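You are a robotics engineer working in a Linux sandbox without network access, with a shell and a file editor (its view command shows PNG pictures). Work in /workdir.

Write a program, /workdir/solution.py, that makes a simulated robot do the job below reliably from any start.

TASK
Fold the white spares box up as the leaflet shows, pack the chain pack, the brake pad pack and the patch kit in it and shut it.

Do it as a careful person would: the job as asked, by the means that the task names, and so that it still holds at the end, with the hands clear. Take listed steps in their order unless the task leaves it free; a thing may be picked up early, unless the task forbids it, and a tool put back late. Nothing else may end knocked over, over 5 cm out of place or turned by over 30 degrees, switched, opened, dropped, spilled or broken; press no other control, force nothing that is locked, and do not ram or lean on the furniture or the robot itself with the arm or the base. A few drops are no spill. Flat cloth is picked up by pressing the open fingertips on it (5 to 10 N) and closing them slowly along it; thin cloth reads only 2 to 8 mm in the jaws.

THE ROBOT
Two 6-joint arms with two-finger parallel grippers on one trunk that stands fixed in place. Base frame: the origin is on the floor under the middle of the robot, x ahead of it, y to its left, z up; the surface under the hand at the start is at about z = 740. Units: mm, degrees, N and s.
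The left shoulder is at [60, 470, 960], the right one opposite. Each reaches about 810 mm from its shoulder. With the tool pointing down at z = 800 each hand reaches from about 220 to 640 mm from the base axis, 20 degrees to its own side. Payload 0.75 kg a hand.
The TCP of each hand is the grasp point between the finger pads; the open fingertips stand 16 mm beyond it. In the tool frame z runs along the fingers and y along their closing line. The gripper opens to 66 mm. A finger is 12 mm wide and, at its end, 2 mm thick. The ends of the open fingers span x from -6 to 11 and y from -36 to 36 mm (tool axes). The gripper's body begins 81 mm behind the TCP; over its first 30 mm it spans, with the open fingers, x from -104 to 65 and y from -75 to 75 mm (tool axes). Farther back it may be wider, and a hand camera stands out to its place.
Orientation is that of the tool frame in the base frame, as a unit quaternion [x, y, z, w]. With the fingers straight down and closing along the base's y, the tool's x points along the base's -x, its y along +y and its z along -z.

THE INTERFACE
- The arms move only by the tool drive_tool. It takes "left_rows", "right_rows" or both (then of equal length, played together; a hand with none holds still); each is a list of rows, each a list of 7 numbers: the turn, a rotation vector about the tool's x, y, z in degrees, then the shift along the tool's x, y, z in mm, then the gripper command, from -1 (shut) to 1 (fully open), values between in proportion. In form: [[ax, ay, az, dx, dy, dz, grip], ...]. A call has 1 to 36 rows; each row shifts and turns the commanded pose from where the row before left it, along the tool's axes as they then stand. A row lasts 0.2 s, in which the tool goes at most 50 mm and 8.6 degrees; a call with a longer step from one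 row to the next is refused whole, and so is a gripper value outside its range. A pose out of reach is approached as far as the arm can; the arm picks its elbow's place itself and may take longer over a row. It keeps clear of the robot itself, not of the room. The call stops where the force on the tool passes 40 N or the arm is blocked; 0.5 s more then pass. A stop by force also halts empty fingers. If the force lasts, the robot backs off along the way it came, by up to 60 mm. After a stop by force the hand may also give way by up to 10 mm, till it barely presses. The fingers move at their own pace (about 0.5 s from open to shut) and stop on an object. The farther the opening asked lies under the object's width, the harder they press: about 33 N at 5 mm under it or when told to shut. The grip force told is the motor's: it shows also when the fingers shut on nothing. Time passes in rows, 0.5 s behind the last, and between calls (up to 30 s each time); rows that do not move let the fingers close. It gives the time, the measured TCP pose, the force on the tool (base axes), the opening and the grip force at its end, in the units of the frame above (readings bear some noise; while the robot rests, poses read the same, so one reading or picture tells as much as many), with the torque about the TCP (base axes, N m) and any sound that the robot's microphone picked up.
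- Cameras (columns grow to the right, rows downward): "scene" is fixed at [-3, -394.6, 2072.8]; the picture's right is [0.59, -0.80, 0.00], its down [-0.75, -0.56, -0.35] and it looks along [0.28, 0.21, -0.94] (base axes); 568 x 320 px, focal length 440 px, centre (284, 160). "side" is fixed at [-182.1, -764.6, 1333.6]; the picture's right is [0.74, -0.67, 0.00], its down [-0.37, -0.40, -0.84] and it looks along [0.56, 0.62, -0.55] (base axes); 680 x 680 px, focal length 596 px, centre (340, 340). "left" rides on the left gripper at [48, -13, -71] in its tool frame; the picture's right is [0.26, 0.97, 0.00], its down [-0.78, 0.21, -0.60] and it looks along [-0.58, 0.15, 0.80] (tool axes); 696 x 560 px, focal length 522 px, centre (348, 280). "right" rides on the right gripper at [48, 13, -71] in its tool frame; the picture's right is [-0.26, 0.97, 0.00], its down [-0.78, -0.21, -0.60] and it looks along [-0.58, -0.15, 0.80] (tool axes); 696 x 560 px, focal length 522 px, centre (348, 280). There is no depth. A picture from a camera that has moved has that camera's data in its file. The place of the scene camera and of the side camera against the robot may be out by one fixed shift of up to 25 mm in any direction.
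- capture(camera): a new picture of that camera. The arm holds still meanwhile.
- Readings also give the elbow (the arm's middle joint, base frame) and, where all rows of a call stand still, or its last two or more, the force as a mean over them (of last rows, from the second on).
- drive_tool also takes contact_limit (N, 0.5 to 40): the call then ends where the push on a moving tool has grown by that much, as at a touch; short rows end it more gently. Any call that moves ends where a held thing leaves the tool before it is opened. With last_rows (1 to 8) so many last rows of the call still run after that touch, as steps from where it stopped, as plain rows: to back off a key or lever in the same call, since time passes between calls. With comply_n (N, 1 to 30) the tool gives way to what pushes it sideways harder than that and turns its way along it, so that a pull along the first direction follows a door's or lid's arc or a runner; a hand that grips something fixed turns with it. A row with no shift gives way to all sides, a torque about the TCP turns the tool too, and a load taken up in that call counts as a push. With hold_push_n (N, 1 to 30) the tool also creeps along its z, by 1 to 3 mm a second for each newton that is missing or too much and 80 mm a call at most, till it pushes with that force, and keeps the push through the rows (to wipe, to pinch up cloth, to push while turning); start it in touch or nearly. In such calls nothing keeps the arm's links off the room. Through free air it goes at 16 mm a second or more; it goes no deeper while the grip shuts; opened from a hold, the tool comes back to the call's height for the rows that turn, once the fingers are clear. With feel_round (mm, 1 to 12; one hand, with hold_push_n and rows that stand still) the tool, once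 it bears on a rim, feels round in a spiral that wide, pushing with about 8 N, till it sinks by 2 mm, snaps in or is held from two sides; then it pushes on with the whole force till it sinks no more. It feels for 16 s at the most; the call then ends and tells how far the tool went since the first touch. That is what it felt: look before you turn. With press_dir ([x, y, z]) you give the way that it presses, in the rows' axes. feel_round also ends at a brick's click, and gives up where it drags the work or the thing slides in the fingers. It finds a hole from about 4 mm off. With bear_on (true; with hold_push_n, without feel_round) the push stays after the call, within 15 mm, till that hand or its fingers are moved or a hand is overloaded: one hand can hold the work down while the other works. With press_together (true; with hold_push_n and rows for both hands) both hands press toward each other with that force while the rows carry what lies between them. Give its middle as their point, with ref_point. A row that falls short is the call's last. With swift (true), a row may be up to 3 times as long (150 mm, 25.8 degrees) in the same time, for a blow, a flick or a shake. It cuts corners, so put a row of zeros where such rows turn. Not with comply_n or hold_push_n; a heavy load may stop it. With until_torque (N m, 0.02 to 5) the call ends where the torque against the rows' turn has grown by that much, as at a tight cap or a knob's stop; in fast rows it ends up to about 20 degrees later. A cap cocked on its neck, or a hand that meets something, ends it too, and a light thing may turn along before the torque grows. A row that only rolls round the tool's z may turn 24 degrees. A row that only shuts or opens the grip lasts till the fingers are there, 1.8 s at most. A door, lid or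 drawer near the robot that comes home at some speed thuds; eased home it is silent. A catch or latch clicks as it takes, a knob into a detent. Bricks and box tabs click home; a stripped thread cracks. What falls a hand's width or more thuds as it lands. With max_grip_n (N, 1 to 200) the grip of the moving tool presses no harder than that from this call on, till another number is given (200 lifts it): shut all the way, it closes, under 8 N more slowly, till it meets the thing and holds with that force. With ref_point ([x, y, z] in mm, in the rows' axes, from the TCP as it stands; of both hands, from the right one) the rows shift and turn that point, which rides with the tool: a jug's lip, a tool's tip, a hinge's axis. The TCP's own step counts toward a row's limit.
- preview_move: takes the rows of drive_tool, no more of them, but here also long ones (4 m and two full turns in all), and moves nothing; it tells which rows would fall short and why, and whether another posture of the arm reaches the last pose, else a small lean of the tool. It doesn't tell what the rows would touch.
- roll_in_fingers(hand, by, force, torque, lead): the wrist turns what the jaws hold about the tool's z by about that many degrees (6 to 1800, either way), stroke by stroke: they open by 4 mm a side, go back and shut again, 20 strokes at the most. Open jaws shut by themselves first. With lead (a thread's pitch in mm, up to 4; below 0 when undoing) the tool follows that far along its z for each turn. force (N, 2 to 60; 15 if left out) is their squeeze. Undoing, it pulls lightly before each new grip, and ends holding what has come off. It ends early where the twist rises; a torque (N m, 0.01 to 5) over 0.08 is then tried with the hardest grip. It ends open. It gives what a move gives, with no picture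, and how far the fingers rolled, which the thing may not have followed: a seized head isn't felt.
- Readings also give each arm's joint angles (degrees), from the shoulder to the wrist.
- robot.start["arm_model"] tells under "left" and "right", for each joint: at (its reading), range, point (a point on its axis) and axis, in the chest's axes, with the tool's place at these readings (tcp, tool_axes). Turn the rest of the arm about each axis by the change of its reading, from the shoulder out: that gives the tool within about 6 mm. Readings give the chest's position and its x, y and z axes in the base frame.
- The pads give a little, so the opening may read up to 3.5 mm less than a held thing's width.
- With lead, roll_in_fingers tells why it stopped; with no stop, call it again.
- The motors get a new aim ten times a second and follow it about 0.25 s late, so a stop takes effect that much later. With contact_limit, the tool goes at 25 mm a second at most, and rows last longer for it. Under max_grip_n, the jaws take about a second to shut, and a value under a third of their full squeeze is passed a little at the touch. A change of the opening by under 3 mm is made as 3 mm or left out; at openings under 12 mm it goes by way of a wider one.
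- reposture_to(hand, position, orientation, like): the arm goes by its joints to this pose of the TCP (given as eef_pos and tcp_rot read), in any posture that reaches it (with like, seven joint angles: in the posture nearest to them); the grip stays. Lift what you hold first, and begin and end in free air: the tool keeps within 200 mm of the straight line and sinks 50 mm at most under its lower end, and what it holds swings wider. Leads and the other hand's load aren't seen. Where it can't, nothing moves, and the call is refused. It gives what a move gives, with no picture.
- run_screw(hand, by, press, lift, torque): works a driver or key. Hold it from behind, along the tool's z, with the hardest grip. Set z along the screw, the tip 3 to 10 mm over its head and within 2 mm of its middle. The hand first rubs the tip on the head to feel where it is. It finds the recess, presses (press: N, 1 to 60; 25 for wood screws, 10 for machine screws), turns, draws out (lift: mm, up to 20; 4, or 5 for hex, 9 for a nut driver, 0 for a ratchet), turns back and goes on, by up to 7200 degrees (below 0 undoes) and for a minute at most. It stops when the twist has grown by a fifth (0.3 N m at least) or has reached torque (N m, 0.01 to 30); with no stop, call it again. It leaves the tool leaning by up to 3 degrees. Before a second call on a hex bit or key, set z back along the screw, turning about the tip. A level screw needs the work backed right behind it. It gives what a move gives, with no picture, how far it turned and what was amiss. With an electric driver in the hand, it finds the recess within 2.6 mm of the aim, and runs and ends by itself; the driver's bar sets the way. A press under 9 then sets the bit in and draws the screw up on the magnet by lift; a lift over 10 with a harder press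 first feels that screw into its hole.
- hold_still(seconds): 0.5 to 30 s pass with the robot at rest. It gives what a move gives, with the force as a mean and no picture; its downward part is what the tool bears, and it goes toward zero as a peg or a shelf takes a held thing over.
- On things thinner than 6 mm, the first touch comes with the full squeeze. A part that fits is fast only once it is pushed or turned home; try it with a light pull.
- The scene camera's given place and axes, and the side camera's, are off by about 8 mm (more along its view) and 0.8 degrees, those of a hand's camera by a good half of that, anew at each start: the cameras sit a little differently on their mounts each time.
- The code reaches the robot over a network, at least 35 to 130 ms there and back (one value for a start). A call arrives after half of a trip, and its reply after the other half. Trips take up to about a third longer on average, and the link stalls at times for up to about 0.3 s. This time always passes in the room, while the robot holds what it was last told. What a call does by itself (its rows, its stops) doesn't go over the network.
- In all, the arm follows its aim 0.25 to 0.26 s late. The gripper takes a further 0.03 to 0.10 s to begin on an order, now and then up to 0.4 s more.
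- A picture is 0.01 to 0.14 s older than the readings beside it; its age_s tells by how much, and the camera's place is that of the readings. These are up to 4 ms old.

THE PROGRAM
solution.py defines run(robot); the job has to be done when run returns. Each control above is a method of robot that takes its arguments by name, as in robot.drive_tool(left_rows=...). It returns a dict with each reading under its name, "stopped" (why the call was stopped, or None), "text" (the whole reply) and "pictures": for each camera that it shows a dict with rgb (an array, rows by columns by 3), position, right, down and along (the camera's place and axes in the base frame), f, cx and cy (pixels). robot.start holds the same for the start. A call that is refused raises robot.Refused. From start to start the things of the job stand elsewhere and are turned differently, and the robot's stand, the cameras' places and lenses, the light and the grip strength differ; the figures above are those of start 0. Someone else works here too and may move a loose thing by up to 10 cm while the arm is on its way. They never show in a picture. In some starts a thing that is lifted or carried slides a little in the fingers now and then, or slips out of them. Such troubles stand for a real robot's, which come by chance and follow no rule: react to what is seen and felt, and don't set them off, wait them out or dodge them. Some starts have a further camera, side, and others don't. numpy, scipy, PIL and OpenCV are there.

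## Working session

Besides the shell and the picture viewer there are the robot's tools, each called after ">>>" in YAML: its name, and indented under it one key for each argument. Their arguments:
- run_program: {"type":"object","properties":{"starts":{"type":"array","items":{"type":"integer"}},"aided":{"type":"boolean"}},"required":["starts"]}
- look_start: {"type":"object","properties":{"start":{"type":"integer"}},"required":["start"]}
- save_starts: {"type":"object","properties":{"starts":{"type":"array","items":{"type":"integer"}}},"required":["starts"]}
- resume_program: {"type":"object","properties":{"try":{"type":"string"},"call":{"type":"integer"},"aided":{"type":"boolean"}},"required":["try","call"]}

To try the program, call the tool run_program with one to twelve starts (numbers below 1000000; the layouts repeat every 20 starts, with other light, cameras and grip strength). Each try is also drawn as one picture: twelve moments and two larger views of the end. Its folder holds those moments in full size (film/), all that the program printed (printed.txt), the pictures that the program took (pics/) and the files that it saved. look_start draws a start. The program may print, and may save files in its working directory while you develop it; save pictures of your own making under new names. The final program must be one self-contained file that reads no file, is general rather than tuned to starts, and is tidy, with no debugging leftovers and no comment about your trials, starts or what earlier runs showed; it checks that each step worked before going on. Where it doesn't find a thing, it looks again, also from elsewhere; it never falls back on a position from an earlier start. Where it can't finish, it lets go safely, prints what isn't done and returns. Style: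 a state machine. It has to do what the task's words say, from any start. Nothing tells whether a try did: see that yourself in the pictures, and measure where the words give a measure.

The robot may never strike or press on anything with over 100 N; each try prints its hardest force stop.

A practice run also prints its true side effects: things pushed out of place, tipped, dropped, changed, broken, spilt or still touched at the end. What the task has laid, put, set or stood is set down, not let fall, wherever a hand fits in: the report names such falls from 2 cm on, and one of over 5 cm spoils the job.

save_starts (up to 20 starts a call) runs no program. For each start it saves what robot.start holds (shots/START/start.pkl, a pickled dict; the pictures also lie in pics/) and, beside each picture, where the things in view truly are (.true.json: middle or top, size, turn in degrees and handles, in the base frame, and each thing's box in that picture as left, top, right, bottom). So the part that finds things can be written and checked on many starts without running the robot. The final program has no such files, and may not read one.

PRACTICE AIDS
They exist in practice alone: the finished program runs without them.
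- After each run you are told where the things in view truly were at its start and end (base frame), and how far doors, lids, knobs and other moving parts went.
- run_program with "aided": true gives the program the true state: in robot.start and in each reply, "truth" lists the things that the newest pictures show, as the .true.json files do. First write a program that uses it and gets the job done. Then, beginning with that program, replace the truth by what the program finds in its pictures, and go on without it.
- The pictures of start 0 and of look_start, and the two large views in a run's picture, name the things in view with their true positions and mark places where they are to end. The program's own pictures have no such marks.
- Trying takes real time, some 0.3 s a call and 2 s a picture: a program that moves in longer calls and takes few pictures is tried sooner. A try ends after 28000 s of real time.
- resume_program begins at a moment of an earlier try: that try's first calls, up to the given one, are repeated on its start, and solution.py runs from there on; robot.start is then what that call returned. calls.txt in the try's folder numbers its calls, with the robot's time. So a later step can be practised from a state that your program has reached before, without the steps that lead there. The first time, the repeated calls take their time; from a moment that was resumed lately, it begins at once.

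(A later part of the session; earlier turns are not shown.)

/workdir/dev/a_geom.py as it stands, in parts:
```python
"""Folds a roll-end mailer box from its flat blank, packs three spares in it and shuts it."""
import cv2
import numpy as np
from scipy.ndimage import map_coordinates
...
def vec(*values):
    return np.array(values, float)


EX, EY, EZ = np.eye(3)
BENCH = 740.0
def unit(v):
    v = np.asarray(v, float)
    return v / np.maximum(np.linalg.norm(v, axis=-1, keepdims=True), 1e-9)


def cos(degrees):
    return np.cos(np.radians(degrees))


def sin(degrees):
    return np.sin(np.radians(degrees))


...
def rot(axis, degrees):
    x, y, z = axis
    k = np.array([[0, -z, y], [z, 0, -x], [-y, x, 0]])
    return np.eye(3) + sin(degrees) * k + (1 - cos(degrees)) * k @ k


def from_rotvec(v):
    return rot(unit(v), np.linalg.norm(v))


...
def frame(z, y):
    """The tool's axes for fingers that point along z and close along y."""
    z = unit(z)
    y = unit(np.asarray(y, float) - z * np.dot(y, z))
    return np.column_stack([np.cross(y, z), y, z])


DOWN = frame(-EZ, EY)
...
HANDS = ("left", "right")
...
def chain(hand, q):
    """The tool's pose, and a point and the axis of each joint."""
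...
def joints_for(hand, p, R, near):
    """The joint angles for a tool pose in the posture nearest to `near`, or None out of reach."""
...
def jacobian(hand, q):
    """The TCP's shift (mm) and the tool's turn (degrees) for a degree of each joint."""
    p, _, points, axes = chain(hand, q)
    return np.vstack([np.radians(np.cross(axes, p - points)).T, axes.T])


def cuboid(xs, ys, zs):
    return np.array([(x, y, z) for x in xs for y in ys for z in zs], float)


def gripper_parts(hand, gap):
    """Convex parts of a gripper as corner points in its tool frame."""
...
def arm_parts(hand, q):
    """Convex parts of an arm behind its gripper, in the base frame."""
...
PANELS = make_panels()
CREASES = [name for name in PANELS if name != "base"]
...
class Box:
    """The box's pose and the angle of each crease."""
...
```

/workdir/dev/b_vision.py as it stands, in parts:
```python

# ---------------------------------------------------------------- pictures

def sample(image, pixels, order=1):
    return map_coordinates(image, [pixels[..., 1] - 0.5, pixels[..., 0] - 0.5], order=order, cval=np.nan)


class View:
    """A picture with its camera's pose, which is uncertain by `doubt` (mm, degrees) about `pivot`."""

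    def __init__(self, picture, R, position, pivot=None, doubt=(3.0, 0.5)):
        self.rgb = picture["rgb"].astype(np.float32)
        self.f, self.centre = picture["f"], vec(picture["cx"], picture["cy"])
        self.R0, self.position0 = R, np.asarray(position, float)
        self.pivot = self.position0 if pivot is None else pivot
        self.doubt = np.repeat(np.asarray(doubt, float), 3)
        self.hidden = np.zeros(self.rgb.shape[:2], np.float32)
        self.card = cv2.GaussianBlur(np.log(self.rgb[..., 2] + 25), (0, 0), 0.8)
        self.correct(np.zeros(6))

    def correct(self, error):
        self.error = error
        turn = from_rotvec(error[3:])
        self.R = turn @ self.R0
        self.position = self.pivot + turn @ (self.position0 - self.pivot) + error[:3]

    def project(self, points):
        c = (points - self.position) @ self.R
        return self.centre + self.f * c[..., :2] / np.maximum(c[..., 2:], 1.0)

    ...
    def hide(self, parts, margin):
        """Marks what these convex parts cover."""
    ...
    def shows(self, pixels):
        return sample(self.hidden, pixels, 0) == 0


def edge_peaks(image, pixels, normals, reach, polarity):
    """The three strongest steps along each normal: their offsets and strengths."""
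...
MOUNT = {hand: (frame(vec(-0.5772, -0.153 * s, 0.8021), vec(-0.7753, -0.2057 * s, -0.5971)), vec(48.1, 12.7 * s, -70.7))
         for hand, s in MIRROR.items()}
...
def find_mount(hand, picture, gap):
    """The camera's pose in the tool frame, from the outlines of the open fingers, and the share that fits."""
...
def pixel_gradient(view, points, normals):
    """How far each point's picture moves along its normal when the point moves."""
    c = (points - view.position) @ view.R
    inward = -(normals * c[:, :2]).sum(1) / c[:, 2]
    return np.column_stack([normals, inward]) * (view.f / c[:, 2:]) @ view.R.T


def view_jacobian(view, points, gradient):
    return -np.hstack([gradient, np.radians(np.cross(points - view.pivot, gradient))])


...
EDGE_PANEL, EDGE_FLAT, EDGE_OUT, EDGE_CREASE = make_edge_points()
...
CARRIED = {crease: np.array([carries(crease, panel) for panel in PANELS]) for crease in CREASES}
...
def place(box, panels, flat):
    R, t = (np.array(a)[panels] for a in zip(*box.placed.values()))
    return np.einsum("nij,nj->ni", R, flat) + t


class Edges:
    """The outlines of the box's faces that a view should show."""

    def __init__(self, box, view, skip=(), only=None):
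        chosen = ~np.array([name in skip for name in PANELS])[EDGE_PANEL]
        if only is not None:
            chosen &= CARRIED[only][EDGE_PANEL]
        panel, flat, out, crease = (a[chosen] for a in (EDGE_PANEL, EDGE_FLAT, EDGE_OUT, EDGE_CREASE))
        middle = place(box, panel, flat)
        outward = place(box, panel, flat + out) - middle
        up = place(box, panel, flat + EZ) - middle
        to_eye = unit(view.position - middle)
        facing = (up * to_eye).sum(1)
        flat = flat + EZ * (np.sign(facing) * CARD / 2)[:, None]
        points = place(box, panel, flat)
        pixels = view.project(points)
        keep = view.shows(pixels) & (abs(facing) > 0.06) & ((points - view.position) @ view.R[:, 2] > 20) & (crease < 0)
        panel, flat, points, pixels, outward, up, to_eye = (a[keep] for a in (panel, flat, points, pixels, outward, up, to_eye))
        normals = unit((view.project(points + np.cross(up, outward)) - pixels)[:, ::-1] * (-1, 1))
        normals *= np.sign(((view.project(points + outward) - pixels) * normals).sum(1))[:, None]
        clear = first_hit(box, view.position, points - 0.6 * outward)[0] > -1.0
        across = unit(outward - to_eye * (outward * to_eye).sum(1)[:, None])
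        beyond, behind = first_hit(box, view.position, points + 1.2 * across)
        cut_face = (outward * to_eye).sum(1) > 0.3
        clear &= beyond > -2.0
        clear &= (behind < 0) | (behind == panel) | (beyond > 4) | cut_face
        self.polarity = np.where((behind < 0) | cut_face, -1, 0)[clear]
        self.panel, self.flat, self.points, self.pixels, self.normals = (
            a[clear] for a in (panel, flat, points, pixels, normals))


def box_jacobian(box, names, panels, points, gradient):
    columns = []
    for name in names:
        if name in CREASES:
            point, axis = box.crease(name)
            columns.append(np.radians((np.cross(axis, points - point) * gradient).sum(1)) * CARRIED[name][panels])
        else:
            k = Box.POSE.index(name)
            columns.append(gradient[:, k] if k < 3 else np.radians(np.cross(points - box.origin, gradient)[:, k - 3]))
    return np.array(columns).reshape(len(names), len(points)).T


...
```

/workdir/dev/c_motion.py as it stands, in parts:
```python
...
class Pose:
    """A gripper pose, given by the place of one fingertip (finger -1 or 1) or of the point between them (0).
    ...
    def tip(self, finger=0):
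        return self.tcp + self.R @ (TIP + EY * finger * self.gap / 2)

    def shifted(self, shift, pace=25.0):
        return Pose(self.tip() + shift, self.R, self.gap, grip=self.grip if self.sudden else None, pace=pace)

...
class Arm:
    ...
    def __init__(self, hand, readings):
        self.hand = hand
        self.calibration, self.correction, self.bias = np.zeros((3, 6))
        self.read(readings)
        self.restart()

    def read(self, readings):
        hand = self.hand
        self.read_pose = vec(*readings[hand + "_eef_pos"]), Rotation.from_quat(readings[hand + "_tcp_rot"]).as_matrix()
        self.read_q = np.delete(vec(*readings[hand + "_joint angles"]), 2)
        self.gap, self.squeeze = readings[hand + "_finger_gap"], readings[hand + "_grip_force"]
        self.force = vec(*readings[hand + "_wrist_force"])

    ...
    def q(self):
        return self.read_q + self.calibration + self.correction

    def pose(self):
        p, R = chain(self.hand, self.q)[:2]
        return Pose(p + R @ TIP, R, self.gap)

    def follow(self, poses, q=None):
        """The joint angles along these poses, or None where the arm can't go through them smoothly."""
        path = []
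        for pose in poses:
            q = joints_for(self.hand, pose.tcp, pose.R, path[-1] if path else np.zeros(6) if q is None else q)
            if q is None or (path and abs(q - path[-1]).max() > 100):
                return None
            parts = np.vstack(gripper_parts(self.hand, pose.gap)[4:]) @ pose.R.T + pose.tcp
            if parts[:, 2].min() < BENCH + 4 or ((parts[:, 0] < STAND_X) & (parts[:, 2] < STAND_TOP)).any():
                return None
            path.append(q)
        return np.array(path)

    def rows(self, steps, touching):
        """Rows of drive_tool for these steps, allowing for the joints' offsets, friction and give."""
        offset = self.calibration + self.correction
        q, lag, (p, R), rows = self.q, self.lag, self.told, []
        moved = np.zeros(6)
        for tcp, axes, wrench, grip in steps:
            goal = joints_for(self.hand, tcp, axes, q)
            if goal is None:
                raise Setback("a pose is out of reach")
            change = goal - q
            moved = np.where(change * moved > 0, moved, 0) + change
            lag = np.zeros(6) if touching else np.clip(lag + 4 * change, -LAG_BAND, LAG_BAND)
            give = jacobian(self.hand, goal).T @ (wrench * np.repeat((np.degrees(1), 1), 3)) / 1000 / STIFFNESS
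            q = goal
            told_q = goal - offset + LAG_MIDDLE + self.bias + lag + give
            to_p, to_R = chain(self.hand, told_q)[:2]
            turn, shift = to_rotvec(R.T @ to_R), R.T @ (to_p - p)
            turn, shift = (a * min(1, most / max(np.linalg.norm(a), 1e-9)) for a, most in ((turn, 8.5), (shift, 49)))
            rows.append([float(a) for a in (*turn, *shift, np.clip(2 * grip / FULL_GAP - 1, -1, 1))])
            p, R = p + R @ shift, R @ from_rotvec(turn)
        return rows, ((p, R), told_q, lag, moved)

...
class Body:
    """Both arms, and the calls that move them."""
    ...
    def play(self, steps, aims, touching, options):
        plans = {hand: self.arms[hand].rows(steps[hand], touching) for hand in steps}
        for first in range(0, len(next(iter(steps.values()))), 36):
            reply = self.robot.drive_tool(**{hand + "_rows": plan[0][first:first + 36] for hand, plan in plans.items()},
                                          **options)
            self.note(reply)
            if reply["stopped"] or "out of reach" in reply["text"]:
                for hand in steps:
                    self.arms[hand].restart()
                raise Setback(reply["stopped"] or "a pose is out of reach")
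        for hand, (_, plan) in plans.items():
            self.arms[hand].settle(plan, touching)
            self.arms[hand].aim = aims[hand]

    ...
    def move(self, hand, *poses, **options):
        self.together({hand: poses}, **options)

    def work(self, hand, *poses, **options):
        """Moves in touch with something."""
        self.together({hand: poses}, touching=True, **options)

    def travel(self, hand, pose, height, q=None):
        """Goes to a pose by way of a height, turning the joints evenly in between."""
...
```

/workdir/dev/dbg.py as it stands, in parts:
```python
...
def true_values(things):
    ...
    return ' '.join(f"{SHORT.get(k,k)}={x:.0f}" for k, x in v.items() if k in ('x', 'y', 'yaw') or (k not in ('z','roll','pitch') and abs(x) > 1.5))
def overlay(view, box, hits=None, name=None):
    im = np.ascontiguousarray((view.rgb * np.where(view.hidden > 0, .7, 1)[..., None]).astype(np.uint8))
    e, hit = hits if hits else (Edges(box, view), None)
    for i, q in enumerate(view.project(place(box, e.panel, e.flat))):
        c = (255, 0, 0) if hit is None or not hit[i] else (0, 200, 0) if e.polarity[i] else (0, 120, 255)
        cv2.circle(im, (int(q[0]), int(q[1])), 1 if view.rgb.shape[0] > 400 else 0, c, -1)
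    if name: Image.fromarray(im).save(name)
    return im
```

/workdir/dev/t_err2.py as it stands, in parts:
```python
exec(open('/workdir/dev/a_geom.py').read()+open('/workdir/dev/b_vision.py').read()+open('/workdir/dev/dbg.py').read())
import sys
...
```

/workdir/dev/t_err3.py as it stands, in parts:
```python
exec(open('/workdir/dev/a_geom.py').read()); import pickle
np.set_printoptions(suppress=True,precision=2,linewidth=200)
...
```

View /workdir/tmp/m.png

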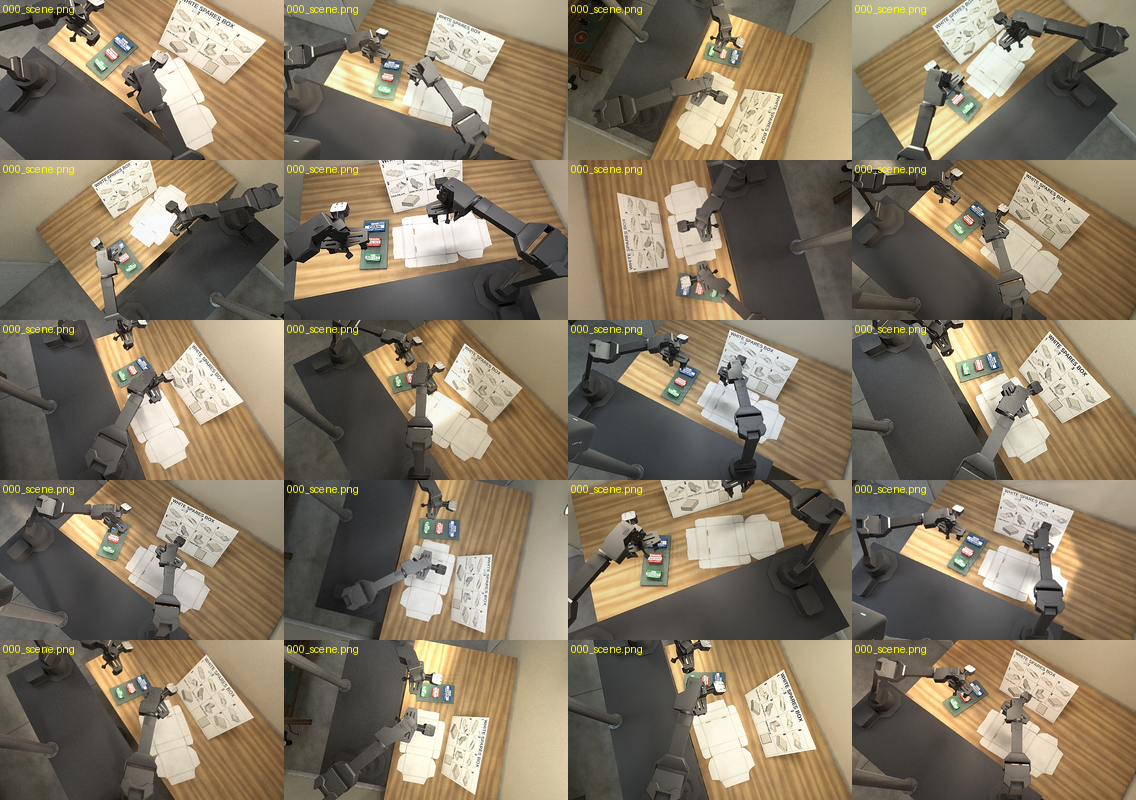

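```bash
cd /workdir/dev; python3 - <<'EOF'
s=open('b_vision.py').read()
i=s.index("def box_jacobian(")
s=s[:i]+'''def box_jacobian(box, panels, points, gradient):
    columns = [gradient, np.radians(np.cross(points - box.origin, gradient))]
    for name in CREASES:
        point, axis = box.crease(name)
        columns.append(np.radians((np.cross(axis, points - point) * gradient).sum(1)) * CARRIED[name][panels])
    return np.column_stack(columns)


def search_bench(box, view, reach, turn, step):
    """The place on the bench, within this reach and turn, where the box's outline fits the picture best."""
    edges = Edges(box, view, everywhere=True)
    chosen = np.flatnonzero(edges.polarity)
    chosen = chosen[::max(1, len(chosen) // 120)]
    points, outward = edges.points[chosen] - box.origin, edges.outward[chosen]
    depth = max(100.0, (box.origin - view.position) @ view.R[:, 2])
    blurred = cv2.GaussianBlur(view.card, (0, 0), max(0.8, 0.45 * step * view.f / depth))
    blurred[view.hidden > 0] = np.nan
    offsets = np.arange(-(reach // step), reach // step + 1) * step
    shifts = cuboid(offsets, offsets, (0,))
    best = (-np.inf, None)
    turn_step = step / 3.5
    for angle in np.arange(-(turn // turn_step), turn // turn_step + 1) * turn_step:
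        R = rot(EZ, angle)
        within, without = (sample(blurred, view.project(box.origin + (points + side * outward) @ R.T + shifts[:, None]), 0)
                           for side in (-step, step))
        scores = np.nan_to_num(np.tanh(4 * (within - without)) - 0.25).sum(1)
        if scores.max() > best[0]:
            best = (scores.max(), vec(*shifts[scores.argmax(), :2], angle))
    return best[1]


BOX_VALUES = Box.POSE + CREASES
CAMERAS = HANDS + ("scene", "side")
OF_CAMERA = {name: slice(len(BOX_VALUES) + 6 * k, len(BOX_VALUES) + 6 * k + 6) for k, name in enumerate(CAMERAS)}


def box_of(values):
    return Box(**dict(zip(BOX_VALUES, values)))


class Fit:
    """Refines a belief (the box's values and the cameras' errors, with their covariance) on one picture's edges.

    `basis` turns a change of the camera's six values into a change of the view's pose.
    """

    def __init__(self, values, covariance, view, camera, basis, start, reaches):
        count, own = len(values), OF_CAMERA[camera]
        prior = np.diag(np.r_[np.zeros(count), view.doubt ** -2.0])
        prior[:count, :count] = np.linalg.inv(covariance)
        x = np.r_[start - values, np.zeros(6)]
        self.box = box_of(start)
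        view.correct(basis @ x[own])
        for reach in reaches:
            edges = Edges(self.box, view)
            offsets, strength = edge_peaks(view.card, edges.pixels, edges.normals, reach, edges.polarity)
            ends = edges.pixels[:, None] + edges.normals[:, None] * offsets[..., None]
            strength = np.where(view.shows(ends), np.clip((strength - 0.006) / 0.03, 0, 1), 0)
            slack = 0.4 * view.f / np.linalg.norm(edges.points - view.position, axis=1)
            for scale in reach * vec(0.6, 0.45, 0.33, 0.25, 0.2):
                points = place(self.box, edges.panel, edges.flat)
                misses = offsets - ((view.project(points) - edges.pixels) * edges.normals).sum(1)[:, None]
                spread = np.hypot(scale, slack)
                weights = strength / (1 + (misses / spread[:, None]) ** 2) ** 2
                best = weights.argmax(1)[:, None]
                miss, weight, seen = (np.take_along_axis(a, best, 1)[:, 0] for a in (misses, weights, strength))
                weight = weight / (2 * spread) ** 2
                gradient = pixel_gradient(view, points, edges.normals)
                J = np.zeros((len(points), count + 6))
                J[:, :len(BOX_VALUES)] = box_jacobian(self.box, edges.panel, points, gradient)
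                J[:, count:] = view_jacobian(view, points, gradient)
                J[:, own] = J[:, count:] @ basis
                H = prior + J.T @ (J * weight[:, None])
                x = x + np.linalg.solve(H, J.T @ (weight * miss) - prior @ x)
                self.box = box_of(values + x[:count])
                view.correct(basis @ x[own] + x[count:])
        self.values, self.covariance = values + x[:count], np.linalg.inv(H)[:count, :count]
        self.edges, self.hit = edges, (abs(miss) < 1.0 + 1.5 * slack) & (seen > 0.1)
        self.surprise = x @ prior @ x
        outline = edges.polarity != 0
        self.count = int(self.hit[outline].sum())
        self.share = self.count / max(1, outline.sum())

    def support(self, panel):
        """How many edge points of what hangs on this crease were found, and how many were looked for."""
        hit = self.hit[CARRIED[panel][self.edges.panel]]
        return int(hit.sum()), len(hit)
'''
s=s.replace('''    def __init__(self, box, view, skip=(), only=None):
        chosen = ~np.array([name in skip for name in PANELS])[EDGE_PANEL]
        if only is not None:
            chosen &= CARRIED[only][EDGE_PANEL]
        panel, flat, out, crease = (a[chosen] for a in (EDGE_PANEL, EDGE_FLAT, EDGE_OUT, EDGE_CREASE))
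''','''    def __init__(self, box, view, everywhere=False):
        panel, flat, out, crease = EDGE_PANEL, EDGE_FLAT, EDGE_OUT, EDGE_CREASE
''')
s=s.replace("keep = view.shows(pixels) & (abs(facing) > 0.06) & ((points - view.position) @ view.R[:, 2] > 20) & (crease < 0)",
"keep = (abs(facing) > 0.06) & ((points - view.position) @ view.R[:, 2] > 20) & (crease < 0)\n        keep &= everywhere | view.shows(pixels)")
s=s.replace('''        self.panel, self.flat, self.points, self.pixels, self.normals = (
            a[clear] for a in (panel, flat, points, pixels, normals))''','''        self.panel, self.flat, self.points, self.outward, self.pixels, self.normals = (
            a[clear] for a in (panel, flat, points, across, pixels, normals))''')
open('b_vision.py','w').write(s)
EOF
cat > d_sight.py <<'EOF'


# ---------------------------------------------------------------- keeping track of the box

class Sight:
    """What is believed of the box, of the arms' joint offsets and of the fixed cameras' errors."""

    def __init__(self, body):
        self.body = body
        doubts = np.r_[500, 500, 0.5, 0.05, 0.05, 180, np.full(len(CREASES), 0.1),
                       np.tile(vec(0.6, 1.0, 1.0, 2.5, 2.5, 2.5), 2), np.tile(vec(15, 15, 18, 0.8, 0.8, 0.8), 2)]
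        self.values, self.covariance = np.zeros(len(doubts)), np.diag(doubts ** 2)
        self.values[:3] = 400, -200, BENCH
        self.mounts = dict(MOUNT)
        self.last_q = {hand: arm.read_q for hand, arm in body.arms.items()}

    @property
    def box(self):
        return box_of(self.values)

    def doubt(self, name):
        k = BOX_VALUES.index(name)
        return np.sqrt(self.covariance[k, k])

    def expect(self, name, value, doubt):
        """Forgets what was known of a value of the box in favour of this guess."""
        k = BOX_VALUES.index(name)
        self.covariance[k], self.covariance[:, k] = 0, 0
        self.values[k], self.covariance[k, k] = value, doubt ** 2

    def stirred(self, shift, turn):
        """Allows for the box having slid by about this much."""
        for name, doubt in (("x", shift), ("y", shift), ("yaw", turn)):
            k = BOX_VALUES.index(name)
            self.covariance[k, k] += doubt ** 2

    def learn_mount(self, hand):
        picture = self.body.robot.capture(camera=hand)["pictures"][hand]
        mount, share = find_mount(hand, picture, self.body.arms[hand].gap)
        if share > 0.6:
            self.mounts[hand] = mount
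        return share > 0.6

    def view(self, camera):
        """A new picture, posed as believed, and how that pose follows the camera's six values."""
        picture = self.body.robot.capture(camera=camera)["pictures"][camera]
        return self.posed(camera, picture)

    def posed(self, camera, picture):
        if camera in HANDS:
            arm = self.body.arms[camera]
            p, R = chain(camera, arm.q)[:2]
            turn, place_in_tool = self.mounts[camera]
            view = View(picture, R @ turn, p + R @ place_in_tool, p, (0.4, 0.15))
            basis = jacobian(camera, arm.q)
        else:
            error = self.values[OF_CAMERA[camera]]
            axes = np.column_stack([picture[key] for key in ("right", "down", "along")])
            view = View(picture, from_rotvec(error[3:]) @ axes, picture["position"] + error[:3], doubt=(0.3, 0.02))
            basis = np.eye(6)
        for hand, arm in self.body.arms.items():
            p, R = chain(hand, arm.q)[:2]
            parts = gripper_parts(hand, arm.gap)
            if hand == camera:
                view.hide([part @ R.T + p for part in parts[:4]], 8)
            else:
                view.hide([part @ R.T + p for part in parts] + arm_parts(hand, arm.q), 10 if camera in HANDS else 4)
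        return view, basis

    def drift(self, hand):
        """The offsets change a little with the posture."""
        q = self.body.arms[hand].read_q
        k = np.arange(len(self.values))[OF_CAMERA[hand]]
        self.covariance[k, k] += (min(1.0, abs(q - self.last_q[hand]).max() / 40) * vec(0.05, 0.1, 0.1, 0.3, 0.3, 0.3)) ** 2
        self.last_q[hand] = q

    def accept(self, fit):
        self.values, self.covariance = fit.values, fit.covariance
        for hand, arm in self.body.arms.items():
            arm.recalibrate(self.values[OF_CAMERA[hand]])

    def fit(self, camera, view, basis, search=None, reaches=(24, 12, 6, 3)):
        start = self.values.copy()
        if search:
            view.correct(np.zeros(6))
            start[[0, 1, 5]] += search_bench(self.box, view, *search)
        return Fit(self.values, self.covariance, view, camera, basis, start, reaches)

    def look(self, camera, search=None, reaches=(24, 12, 6, 3)):
        """Updates the belief from a new picture; returns the fit if the picture bears it out."""
        if camera in HANDS:
            self.drift(camera)
        view, basis = self.view(camera)
        fit = self.fit(camera, view, basis, search, reaches)
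        if fit.count >= 25 and fit.share >= 0.7:
            self.accept(fit)
            return fit
        return None
EOF
python3 - <<'EOF'
s=open('/workdir/dev/c_motion.py').read()
s=s.replace("self.calibration, self.correction, self.bias = np.zeros((3, 6))","self.offset = np.zeros(6)")
s=s.replace("return self.read_q + self.calibration + self.correction","return self.read_q + self.offset")
s=s.replace("        offset = self.calibration + self.correction\n","")
s=s.replace("told_q = goal - offset +","told_q = goal - self.offset +")
s=s.replace('''    def follow(self''','''    def recalibrate(self, offset):
        """Takes new joint offsets; the pose last aimed at moves with them, since the arm doesn't."""
        (p0, R0), (p1, R1) = (chain(self.hand, self.read_q + o)[:2] for o in (self.offset, offset))
        self.aim.tcp, self.aim.R = self.aim.tcp + p1 - p0, R1 @ R0.T @ self.aim.R
        self.offset = offset.copy()

    def follow(self''')
s=s.replace("self.arms[hand].aim = aims[hand]","self.arms[hand].aim = copy.copy(aims[hand])")
open('/workdir/dev/c_motion.py','w').write(s)
s=open('/workdir/dev/a_geom.py').read()
s=s.replace("import cv2\n","import copy\n\nimport cv2\n"); open('/workdir/dev/a_geom.py','w').write(s)
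s=open('/workdir/dev/dbg.py').read()
s=s[:s.index('def overlay')]+'''def overlay(view, fit, name=None):
    im = np.ascontiguousarray((view.rgb * np.where(view.hidden > 0, .7, 1)[..., None]).astype(np.uint8))
    e, hit = fit.edges, fit.hit
    for i, q in enumerate(view.project(place(fit.box, e.panel, e.flat))):
        c = ((255, 0, 0) if e.polarity[i] else (255, 0, 255)) if not hit[i] else (0, 200, 0) if e.polarity[i] else (0, 120, 255)
        cv2.circle(im, (int(q[0]), int(q[1])), 2 if view.rgb.shape[0] > 400 else 0, c, -1)
    if name: Image.fromarray(im).save(name)
    return im
'''
open('/workdir/dev/dbg.py','w').write(s)
EOF
cat > t_start.py <<'EOF'
for f in 'a_geom b_vision c_motion d_sight dbg'.split(): exec(open(f'/workdir/dev/{f}.py').read())
import glob
class Fake:
    def __init__(s,n): s.start=pickle.load(open(f'/workdir/shots/{n}/start.pkl','rb'))
    def capture(s,camera): return s.start
for n in range(20):
    r=Fake(n); S=Sight(Body(r)); T=json.load(open(glob.glob(f'/workdir/shots/{n}/pics/*scene.true.json')[0])); T=true_values(T if isinstance(T,list) else T['things'])
    t=time.time(); out=[]
    e=lambda: np.array([S.box[k]-T[k] for k in ('x','y','yaw')])
    f=S.look('scene',(200,180,12),(6,3,2)); out.append(f'{f.count}/{f.share:.2f} {e()}' if f else 'NONE')
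    m=[S.learn_mount(h) for h in HANDS]
    f=S.look('right',(56,9,8),(32,16,8,4,3)); out.append(f'{f.count}/{f.share:.2f} s{f.surprise:.0f} {e()} {S.body.arms["right"].offset}' if f else 'NONE')
    print(n,m,*out,f'{time.time()-t:.1f}s')
EOF
python3 t_start.py
```

```text
0 [np.True_, np.True_] 225/0.98 [-17.4  20.1  -0.1] 107/1.00 s3 [ 4.  -1.3 -0.3] [ 0.2 -0.2 -0.  -0.9 -0.1  0.6] 2.5s
1 [np.True_, np.True_] 172/0.99 [-3.3 11.1  1.1] 230/0.99 s1 [-2.4  2.9  0.9] [ 0.1 -0.2 -0.1  0.4  0.3 -1.8] 2.0s
2 [np.True_, np.True_] 180/0.98 [-21.7  20.4  -0.6] 124/1.00 s4 [-0.   3.4 -0.8] [ 0.2 -0.4 -0.4  2.3 -2.2 -0.7] 1.9s
3 [np.True_, np.True_] 291/0.99 [  5.5 -23.   -0.3] 132/1.00 s4 [ 3.5 -2.3  0.1] [-0.3 -0.1  0.1  0.1  0.6  3.8] 1.9s
4 [np.True_, np.True_] 284/0.99 [  4.2 -16.6   1.1] 150/0.99 s3 [-3.2 -2.2  0.9] [ 0.  -0.1 -0.  -1.8  2.  -2.1] 2.0s
5 [np.True_, np.True_] 276/1.00 [-21.7 -13.6  -0.6] 294/1.00 s3 [-0.2  2.  -0.4] [ 0.1 -0.4 -0.1  1.4 -1.   0.3] 1.9s
6 [np.True_, np.True_] 274/1.00 [ 5.9 12.8 -0.2] 97/0.99 s1 [ 5.7  3.5 -0.5] [ 0.1 -0.1 -0.2 -0.1  0.8 -1.2] 1.9s
7 [np.True_, np.True_] 263/0.99 [ 10.9 -13.8   0.1] 172/1.00 s4 [3.  0.9 0.4] [-0.3 -0.2 -0.1  1.6 -0.9  3.2] 1.9s
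8 [np.True_, np.True_] 211/0.99 [-19.3  12.7   0.7] 100/0.87 s10 [  2.  -10.7   0.1] [ 0.4  0.1  0.1 -5.8  0.4 -3. ] 2.0s
9 [np.True_, np.True_] 222/1.00 [-11.4  -6.7   0.2] 125/1.00 s6 [  9.7 -12.   -0.2] [ 0.2 -0.2 -0.  -4.7 -0.6 -1.7] 1.9s
10 [np.True_, np.True_] 260/1.00 [  7.4 -17.1  -0.2] 129/0.98 s3 [ 9.3 -8.3 -0.4] [ 0.1 -0.  -0.  -3.5 -1.3 -2.2] 1.8s
11 [np.True_, np.True_] 233/1.00 [  1.6 -14.6  -0.2] 105/0.99 s1 [10.9 -4.3 -0.1] [-0.  -0.2 -0.1 -0.8 -2.1  0.5] 1.9s
12 [np.True_, np.True_] 220/1.00 [-4.6 18.8 -0.7] 81/0.99 s6 [ 8.3  9.9 -0.5] [-0.  -0.2 -0.1  4.2 -2.2  2.7] 1.8s
13 [np.True_, np.True_] 235/0.99 [18.   2.2 -0.6] 102/1.00 s1 [ 9.1 -3.  -0.7] [ 0.  -0.  -0.2 -1.8 -0.8 -0.9] 1.8s
14 [np.True_, np.True_] 306/1.00 [ 6.4 17.6 -1.2] 96/0.97 s2 [ 7.2  5.4 -0.9] [-0.1  0.1 -0.   1.  -0.5  2.9] 1.8s
15 [np.True_, np.True_] 367/0.96 [ 3.9 11.4  0.6] 50/1.00 s7 [-2.7  4.6 -0.1] [ 0.4  0.1 -0.  -1.8 -0.2 -5.9] 1.8s
16 [np.True_, np.True_] 222/0.99 [  7.7 -19.3   0.4] 114/0.99 s3 [7.5 2.5 0.7] [-0.2 -0.4 -0.3  0.4 -1.9  1.3] 1.9s
17 [np.True_, np.True_] 183/1.00 [ 2.  -1.6 -0.3] 142/1.00 s4 [ 12.6 -10.4  -0.6] [ 0.2 -0.  -0.1 -4.4 -1.3 -1.6] 1.8s
18 [np.True_, np.True_] 252/1.00 [-16.8   9.   -0.2] 186/1.00 s5 [-1.9  6.7  0.2] [-0.1 -0.3 -0.2  3.7 -1.4  3.4] 1.8s
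19 [np.True_, np.True_] 298/1.00 [-9.3 15.4  0. ] 194/0.97 s2 [-10.8   4.5   0.2] [-0.  -0.4 -0.3  2.1  2.   1.1] 1.8s
```

```bash
cd /workdir/dev; cat > e_hinge.py <<'EOF'


# ---------------------------------------------------------------- working a crease

class Hinge:
    """The plane across a crease: `out` along the unfolded panel, `up` from its parent, `along` the crease."""

    def __init__(self, box, name, along=0.0, flip=1):
        point, self.axis = box.crease(name)
        self.up = box.placed[PANELS[name][0]][0][:, 2]
        self.out = np.cross(self.up, self.axis)
        self.origin = point + self.axis * along
        self.outer, self.inner = flip, -flip

    def at(self, out, up):
        return self.origin + self.out * out + self.up * up

    def polar(self, radius, angle):
        return self.at(radius * cos(angle), radius * sin(angle))

    def axes(self, lean):
        """Fingers that close across the crease, the hand leaning toward the parent by this angle."""
        return frame(self.out * sin(lean) - self.up * cos(lean), self.outer * (self.out * cos(lean) + self.up * sin(lean)))
EOF
cat >> dbg.py <<'EOF'


class Spy:
    """Wraps the robot: keeps the newest truth and a log of pictures."""
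    def __init__(s, robot):
        s.r = robot; s.start = robot.start; s.Refused = robot.Refused; s.T = {}; s.last = robot.start; s.things = {}; s.n = 0
        s.see(robot.start)
    def see(s, reply):
        s.fresh = true_values(reply.get('truth')); s.T.update(s.fresh)
        if 'x' in s.fresh: s.T['tilt'] = s.fresh.get('tilt', 0)
        for t in reply.get('truth') or []: s.things[t['name']] = t
        return reply
    def capture(s, camera): s.n += 1; return s.see(s.r.capture(camera=camera))
    def drive_tool(s, **k): s.n += 1; s.last = s.see(s.r.drive_tool(**k)); return s.last
    def hold_still(s, **k): s.n += 1; s.last = s.see(s.r.hold_still(**k)); return s.last
    def __getattr__(s, n): return getattr(s.r, n)
EOF
cat > x1.py <<'EOF'
def run(robot):
    r=Spy(robot); body=Body(r); S=Sight(body); arm=body.arms['right']
    S.look('scene',(200,180,12),(6,3,2)); [S.learn_mount(h) for h in HANDS]; S.look('right',(56,9,8),(32,16,8,4,3))
    body.move('left',Pose(vec(330,230,960),DOWN,66))
    for u,v,spin in ((20,60,90),(20,-120,-80),(-40,0,0)):
        body.travel('right',Pose(S.box.at(u,v,170),rot(EZ,spin)@DOWN,66),900)
        f=S.look('right',(24,4,6))
    print('cal',arm.offset,[round(S.box[k]-r.T[k],1) for k in('x','y','yaw')])
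    def stroke(name,L,along,flip,press=24,squeeze=16,roll0=-4,a=7):
        H=Hinge(S.box,name,along,flip); s=[]
        def P(h,lean,gap=66,**k): return Pose(H.at(-a,1.5+h),H.axes(lean),gap,H.inner,**k)
        if arm.follow([P(50,roll0),P(0,roll0),P(0,30,60)]) is None: print(name,'unreachable'); return
        body.travel('right',P(55,roll0),860); f=S.look('right'); H=Hinge(S.box,name,along,flip)
        s.append(f'{f.count}/{f.share:.2f}' if f else 'NOFIT')
        body.move('right',P(25,roll0,pace=12),P(8,roll0,pace=8)); s.append(f'e{H.out@(arm.pose().tip()-arm.aim.tip()):.1f}')
        def where(f): d=arm.pose().tip(f)-H.origin; return f'{d@H.out:.1f},{d[2]+1.5:.1f}'
        def st(): s.append(f"{r.T[name]:.0f}/g{arm.gap:.0f}/N{arm.squeeze:.0f}/F{arm.force[2]:.0f}")
        body.work('right',P(0,roll0,pace=4),P(0,roll0,push=-EZ*press)); s.append(f'A{where(H.inner)} B{where(H.outer)}')
        body.work('right',*[P(0,roll0,a+L,push=-EZ*press,grip=0)]*4,max_grip_n=squeeze); s.append(f'A{where(H.inner)} B{where(H.outer)}'); st()
        g=arm.gap
        for lean in (5,9,12,15,18,22,26,30):
            if g<40: break
            body.work('right',P(0,lean,g,push=-EZ*press,grip=0,pace=4)); st()
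            if arm.gap<g-12: break
            g=arm.gap
        else: lean=30
        body.work('right',*[P(0,lean,g,push=-EZ*5,grip=66)]*2)
        body.move('right',P(60,lean)); S.stirred(5,1); S.expect(name,r.T[name],.5)
        print(name,*s,'->',r.T[name])
    for name,L,along,flip in (('far side',53.5,20,-1),('far wing',45.2,15,-1),('flap',46,0,1),('inner',52.1,0,1),('near side',53.5,0,1),('near wing',45.2,-15,1)):
        try: stroke(name,L,along,flip)
        except Setback as e: print(name,e); body.move('right',arm.pose().shifted(EZ*60))
EOF
cat > build.sh <<'EOF'
#!/bin/bash
cd /workdir/dev; cat a_geom.py b_vision.py c_motion.py d_sight.py e_hinge.py dbg.py "$@" > ../solution.py; python3 -m py_compile ../solution.py
EOF
chmod +x build.sh; ./build.sh x1.py
```

```text
(no output)
```

>>> run_program:
  starts: [0,3]
  aided: true

```text
start 0: the program ran to its end; ended at 82 s after 46 calls; force stops 1, the hardest at 41 N; side effects: none; picture: runs/022_start0/film.png
truly, at the start (base frame, mm): white spares box middle [374.0, -262.0, 741.0], turned -176.0 degrees; chain pack middle [496.0, 101.0, 759.0], turned -104.0 degrees; white spares box inside top [374.0, -264.0, 743.0], turned -176.0 degrees; brake pad pack middle [411.0, 125.0, 758.0], turned -108.0 degrees; patch kit middle [329.0, 148.0, 758.0], turned -111.0 degrees; spares board middle [411.0, 125.0, 744.0], turned -106.0 degrees; white spares box front wall middle [367.0, -154.0, 741.0], turned to -0.0 degrees (shut 90.0, open 0.0); white spares box left side middle [497.0, -254.0, 741.0], turned to 0.0 degrees (shut 90.0, open 0.0); white spares box back wall middle [381.0, -370.0, 741.0], turned to -0.0 degrees (shut 90.0, open 0.0); white spares box right side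 middle [251.0, -271.0, 741.0], turned to 0.0 degrees (shut 90.0, open 0.0); white spares box wall top middle [365.0, -124.0, 741.0], turned to -0.0 degrees (shut 90.0, open 0.0); white spares box inner wall middle [363.0, -95.0, 741.0], turned to -0.0 degrees (shut 90.0, open 0.0); white spares box left front ear middle [489.0, -146.0, 741.0], turned to -0.0 degrees (shut 90.0, open 0.0); white spares box left back ear middle [504.0, -361.0, 741.0], turned to 0.0 degrees (shut 90.0, open 0.0); white spares box right front ear middle [244.0, -163.0, 741.0], turned to -0.0 degrees (shut 90.0, open 0.0); white spares box right back ear middle [259.0, -378.0, 741.0], turned to 0.0 degrees (shut 90.0, open 0.0)
truly, at the end (base frame, mm): white spares box middle [366.0, -268.0, 742.0], turned -174.0 degrees; chain pack middle [496.0, 101.0, 759.0], turned -104.0 degrees; white spares box inside top [367.0, -270.0, 743.0], turned -174.0 degrees; brake pad pack middle [411.0, 125.0, 758.0], turned -108.0 degrees; patch kit middle [329.0, 148.0, 758.0], turned -111.0 degrees; white spares box right lid wing middle [276.0, -493.0, 745.0], turned to 9.9 degrees (shut 90.0, open 0.0); white spares box lid middle [387.0, -479.0, 741.0], turned to 0.0 degrees (shut 90.0, open 0.0); white spares box right back ear middle [255.0, -388.0, 742.0], turned to 0.0 degrees (shut 90.0, open 0.0); white spares box lid flap middle [397.0, -577.0, 742.0], turned to 0.1 degrees (shut 90.0, open 0.0); white spares box back wall middle [377.0, -376.0, 742.0], turned to -0.0 degrees (shut 90.0, open 0.0); white spares box left lid wing middle [499.0, -471.0, 742.0], turned to 0.0 degrees (shut 90.0, open 0.0); white spares box right side middle [244.0, -281.0, 742.0], turned to 0.0 degrees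 (shut 90.0, open 0.0); white spares box left back ear middle [499.0, -363.0, 742.0], turned to 0.0 degrees (shut 90.0, open 0.0); spares board middle [411.0, 125.0, 744.0], turned -106.0 degrees; white spares box left side middle [489.0, -256.0, 742.0], turned to 0.6 degrees (shut 90.0, open 0.0); white spares box right front ear middle [233.0, -173.0, 742.0], turned to 0.0 degrees (shut 90.0, open 0.0)
truly, parts that move: white spares box front wall turns from 90 (shut) to 0 (open) degrees: -0 at the start, -0.1 to 0.2 on the way, -0 at the end; white spares box left side turns from 90 (shut) to 0 (open) degrees: 0 at the start, 0 to 0.6 on the way, 0.6 at the end; white spares box back wall turns from 90 (shut) to 0 (open) degrees: -0 at the start, -0.1 to -0 on the way, -0 at the end; white spares box right side turns from 90 (shut) to 0 (open) degrees: 0 at the start, 0 to 0 on the way, 0 at the end; white spares box wall top turns from 90 (shut) to 0 (open) degrees: -0 at the start, -0 to 7.2 on the way, 0.3 at the end; white spares box inner wall turns from 90 (shut) to 0 (open) degrees: -0 at the start, -0.1 to 12.5 on the way, -0.1 at the end; white spares box left front ear turns from 90 (shut) to 0 (open) degrees: -0 at the start, -0 to 0.2 on the way, 0.2 at the end; white spares box left back ear turns from 90 (shut) to 0 (open) degrees: 0 at the start, 0 to 0 on the way, 0 at the end
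cal [ 0.3  0.1 -0.2 -0.8 -0.   0.8] [np.float64(2.6), np.float64(-1.5), np.float64(-0.5)]
far side 76/1.00 e1.1 A-2.6,2.3 B62.1,-0.7 A0.5,2.5 B54.6,0.0 0/g54/N16/F21 1/g20/N3/F23 -> 0.6
far wing unreachable
flap unreachable
inner 66/1.00 e-0.3 A-5.8,2.8 B58.5,-0.4 A-1.1,1.7 B53.4,-1.0 0/g55/N15/F23 6/g54/N14/F18 8/g54/N15/F17 10/g54/N15/F18 11/g54/N15/F18 12/g54/N14/F18 -0/g24/N0/F17 -> -0.1
near side unreachable
near wing stopped in row 2 (right hand): the force on the tool passed its limit at 41 N (the readings are from after the stop); the commanded pose is now the measured one

start 3: the program ran to its end; ended at 106 s after 65 calls; force stops 3, the hardest at 61 N; side effects: none; picture: runs/022_start3/film.png
truly, at the start (base frame, mm): white spares box middle [412.0, -222.0, 741.0], turned 174.0 degrees; chain pack middle [454.0, 134.0, 759.0], turned -82.0 degrees; white spares box inside top [411.0, -224.0, 743.0], turned 174.0 degrees; brake pad pack middle [366.0, 124.0, 758.0], turned -86.0 degrees; patch kit middle [282.0, 115.0, 758.0], turned -89.0 degrees; spares board middle [366.0, 124.0, 744.0], turned -84.0 degrees; white spares box inner wall middle [430.0, -55.0, 741.0], turned to -0.0 degrees (shut 90.0, open 0.0); white spares box wall top middle [426.0, -85.0, 741.0], turned to -0.0 degrees (shut 90.0, open 0.0); white spares box right front ear middle [301.0, -102.0, 741.0], turned to -0.0 degrees (shut 90.0, open 0.0); white spares box front wall middle [423.0, -114.0, 741.0], turned to -0.0 degrees (shut 90.0, open 0.0); white spares box right side middle [289.0, -209.0, 741.0], turned to 0.0 degrees (shut 90.0, open 0.0); white spares box back wall middle [400.0, -330.0, 741.0], turned to -0.0 degrees (shut 90.0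, open 0.0); white spares box right back ear middle [278.0, -316.0, 741.0], turned to 0.0 degrees (shut 90.0, open 0.0); white spares box left side middle [534.0, -235.0, 741.0], turned to 0.0 degrees (shut 90.0, open 0.0); white spares box left front ear middle [545.0, -128.0, 741.0], turned to -0.0 degrees (shut 90.0, open 0.0); white spares box left back ear middle [522.0, -342.0, 741.0], turned to 0.0 degrees (shut 90.0, open 0.0)
truly, at the end (base frame, mm): white spares box middle [405.0, -233.0, 742.0], turned 177.0 degrees; chain pack middle [454.0, 134.0, 759.0], turned -82.0 degrees; white spares box inside top [405.0, -235.0, 743.0], turned 177.0 degrees; brake pad pack middle [366.0, 124.0, 758.0], turned -86.0 degrees; patch kit middle [282.0, 115.0, 758.0], turned -89.0 degrees; white spares box right lid wing middle [281.0, -442.0, 746.0], turned to 11.9 degrees (shut 90.0, open 0.0); white spares box right back ear middle [276.0, -334.0, 742.0], turned to 0.6 degrees (shut 90.0, open 0.0); white spares box lid middle [393.0, -444.0, 741.0], turned to 0.0 degrees (shut 90.0, open 0.0); white spares box lid flap middle [388.0, -543.0, 742.0], turned to 0.1 degrees (shut 90.0, open 0.0); white spares box back wall middle [399.0, -342.0, 742.0], turned to -0.0 degrees (shut 90.0, open 0.0); white spares box right side middle [282.0, -227.0, 742.0], turned to 0.0 degrees (shut 90.0, open 0.0); white spares box left lid wing middle [505.0, -454.0, 742.0], turned to 0.0 degrees (shut 90.0, open 0.0); spares board middle [366.0, 124.0, 744.0], turned -84.0 degrees; white spares box left back ear middle [522.0, -348.0, 742.0], turned to 0.1 degrees (shut 90.0, open 0.0); white spares box left side middle [528.0, -240.0, 742.0], turned to 0.0 degrees (shut 90.0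, open 0.0); white spares box right front ear middle [288.0, -119.0, 742.0], turned to 0.7 degrees (shut 90.0, open 0.0)
truly, parts that move: white spares box inner wall turns from 90 (shut) to 0 (open) degrees: -0 at the start, -0 to 21.2 on the way, 3.8 at the end; white spares box wall top turns from 90 (shut) to 0 (open) degrees: -0 at the start, -0 to 10.5 on the way, 0.2 at the end; white spares box right front ear turns from 90 (shut) to 0 (open) degrees: -0 at the start, -0 to 0.7 on the way, 0.7 at the end; white spares box front wall turns from 90 (shut) to 0 (open) degrees: -0 at the start, -0.1 to 0.2 on the way, 0 at the end; white spares box right side turns from 90 (shut) to 0 (open) degrees: 0 at the start, -0.1 to 0 on the way, 0 at the end; white spares box back wall turns from 90 (shut) to 0 (open) degrees: -0 at the start, -0.1 to -0 on the way, -0 at the end; white spares box right back ear turns from 90 (shut) to 0 (open) degrees: 0 at the start, 0 to 0.6 on the way, 0.6 at the end; white spares box left side turns from 90 (shut) to 0 (open) degrees: 0 at the start, 0 to 10.7 on the way, 0 at the end
cal [-0.4  0.3 -0.5  0.5  1.1  4. ] [np.float64(-0.0), np.float64(0.1), np.float64(0.1)]
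far side 69/0.99 e0.8 A-2.3,2.5 B62.7,-0.3 A0.8,2.3 B55.4,-0.1 0/g55/N16/F22 9/g53/N14/F17 11/g50/N16/F15 0/g18/N1/F22 -> 0.0
far wing stopped in row 2 (right hand): the force on the tool passed its limit at 52 N (the readings are from after the stop); the commanded pose is now the measured one
flap unreachable
inner NOFIT e-0.7 A-4.9,3.3 B59.2,0.6 A-1.8,3.6 B53.7,1.3 0/g56/N15/F24 6/g55/N14/F18 8/g55/N14/F18 9/g55/N14/F18 11/g55/N17/F18 12/g55/N16/F18 14/g55/N16/F21 18/g54/N16/F22 21/g54/N15/F23 -> 3.8
near side stopped in row 1 (right hand): the force on the tool passed its limit at 44 N (the readings are from after the stop); the commanded pose is now the measured one
near wing stopped in row 2 (right hand): the force on the tool passed its limit at 61 N (the readings are from after the stop); the commanded pose is now the measured one
```

```bash
cd /workdir/dev; cat > x2.py <<'EOF'
def run(robot):
    r=Spy(robot); body=Body(r); S=Sight(body); log=[]
    S.look('scene',(200,180,12),(6,3,2)); [S.learn_mount(h) for h in HANDS]; S.look('right',(56,9,8),(32,16,8,4,3))
    def rec(h,tag):
        a=body.arms[h]; log.append((h,tag,joints_for(h,*a.told,a.read_q),joints_for(h,*a.read_pose,a.read_q),a.force.copy(),np.array(r.last[h+'_wrist_torque']),a.aim.wrench.copy(),a.offset.copy()))
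    def probe(h,p,R,tag):
        P=lambda z,f=NO_PUSH,**k: Pose(vec(*p,BENCH+z),R,0,push=f,**k)
        body.travel(h,P(30),860); body.move(h,P(8,pace=8)); rec(h,tag+' air')
        body.work(h,P(0,pace=3)); rec(h,tag)
        out=unit(vec(*p,0)-SHOULDER[h]*(1,1,0)); side=np.cross(EZ,out)
        try:
            for z,a,b in [(5,0,0),(10,0,0),(15,0,0),(20,0,0),(15,0,0),(15,4,0),(15,7,0),(15,0,0),(15,-4,0),(15,-7,0),(15,0,0),(15,0,1.5),(15,0,3),(15,0,0),(15,0,-1.5),(15,0,-3),(15,0,0),(8,0,0),(0,0,0)]:
                body.work(h,P(0,-EZ*z+out*a+side*b)); rec(h,tag)
        except Setback as e: print(tag,z,a,b,str(e)[:90])
        body.move(h,body.arms[h].pose().shifted(EZ*40)); rec(h,tag+' air')
    probe('right',(540,-620),DOWN,'far')
    probe('right',(330,-680),DOWN,'near')
    probe('right',(480,-660),rot(EY,-35)@DOWN,'tilt')
    pickle.dump(log,open('log.pkl','wb'))
EOF
./build.sh x2.py
```

```text
(no output)
```

>>> run_program:
  starts: [0]
  aided: true

```text
start 0: the program ran to its end; ended at 71 s after 73 calls; force stops 0; side effects: none; picture: runs/023_start0/film.png
truly, at the start (base frame, mm): white spares box middle [374.0, -262.0, 741.0], turned -176.0 degrees; chain pack middle [496.0, 101.0, 759.0], turned -104.0 degrees; white spares box inside top [374.0, -264.0, 743.0], turned -176.0 degrees; brake pad pack middle [411.0, 125.0, 758.0], turned -108.0 degrees; patch kit middle [329.0, 148.0, 758.0], turned -111.0 degrees; spares board middle [411.0, 125.0, 744.0], turned -106.0 degrees; white spares box front wall middle [367.0, -154.0, 741.0], turned to -0.0 degrees (shut 90.0, open 0.0); white spares box left side middle [497.0, -254.0, 741.0], turned to 0.0 degrees (shut 90.0, open 0.0); white spares box back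 wall middle [381.0, -370.0, 741.0], turned to -0.0 degrees (shut 90.0, open 0.0); white spares box right side middle [251.0, -271.0, 741.0], turned to 0.0 degrees (shut 90.0, open 0.0); white spares box wall top middle [365.0, -124.0, 741.0], turned to -0.0 degrees (shut 90.0, open 0.0); white spares box inner wall middle [363.0, -95.0, 741.0], turned to -0.0 degrees (shut 90.0, open 0.0); white spares box left front ear middle [489.0, -146.0, 741.0], turned to -0.0 degrees (shut 90.0, open 0.0); white spares box left back ear middle [504.0, -361.0, 741.0], turned to 0.0 degrees (shut 90.0, open 0.0); white spares box right front ear middle [244.0, -163.0, 741.0], turned to -0.0 degrees (shut 90.0, open 0.0); white spares box right back ear middle [259.0, -378.0, 741.0], turned to 0.0 degrees (shut 90.0, open 0.0)
truly, at the end (base frame, mm): white spares box middle [374.0, -262.0, 741.0], turned -176.0 degrees; chain pack middle [496.0, 101.0, 759.0], turned -104.0 degrees; white spares box inside top [374.0, -264.0, 743.0], turned -176.0 degrees; brake pad pack middle [411.0, 125.0, 758.0], turned -108.0 degrees; patch kit middle [329.0, 148.0, 758.0], turned -111.0 degrees; white spares box lid flap middle [395.0, -571.0, 741.0], turned to 0.0 degrees (shut 90.0, open 0.0); white spares box left lid wing middle [501.0, -469.0, 741.0], turned to 0.0 degrees (shut 90.0, open 0.0); white spares box lid middle [389.0, -473.0, 741.0], turned to 0.0 degrees (shut 90.0, open 0.0); spares board middle [411.0, 125.0, 744.0], turned -106.0 degrees; white spares box right lid wing middle [277.0, -484.0, 741.0], turned to 0.0 degrees (shut 90.0, open 0.0); white spares box inner wall middle [363.0, -95.0, 741.0], turned to -0.0 degrees (shut 90.0, open 0.0); white spares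 box left back ear middle [504.0, -361.0, 741.0], turned to 0.0 degrees (shut 90.0, open 0.0); white spares box wall top middle [365.0, -124.0, 741.0], turned to -0.0 degrees (shut 90.0, open 0.0); white spares box back wall middle [381.0, -370.0, 741.0], turned to -0.0 degrees (shut 90.0, open 0.0); white spares box front wall middle [367.0, -154.0, 741.0], turned to -0.0 degrees (shut 90.0, open 0.0); white spares box right front ear middle [244.0, -163.0, 741.0], turned to -0.0 degrees (shut 90.0, open 0.0)
truly, parts that move: white spares box front wall turns from 90 (shut) to 0 (open) degrees: -0 at the start, -0 to -0 on the way, -0 at the end; white spares box left side turns from 90 (shut) to 0 (open) degrees: 0 at the start, 0 to 0 on the way, 0 at the end; white spares box back wall turns from 90 (shut) to 0 (open) degrees: -0 at the start, -0 to -0 on the way, -0 at the end; white spares box right side turns from 90 (shut) to 0 (open) degrees: 0 at the start, 0 to 0 on the way, 0 at the end; white spares box wall top turns from 90 (shut) to 0 (open) degrees: -0 at the start, -0 to -0 on the way, -0 at the end; white spares box inner wall turns from 90 (shut) to 0 (open) degrees: -0 at the start, -0 to -0 on the way, -0 at the end; white spares box left front ear turns from 90 (shut) to 0 (open) degrees: -0 at the start, -0 to -0 on the way, -0 at the end; white spares box left back ear turns from 90 (shut) to 0 (open) degrees: 0 at the start, 0 to 0 on the way, 0 at the end
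```

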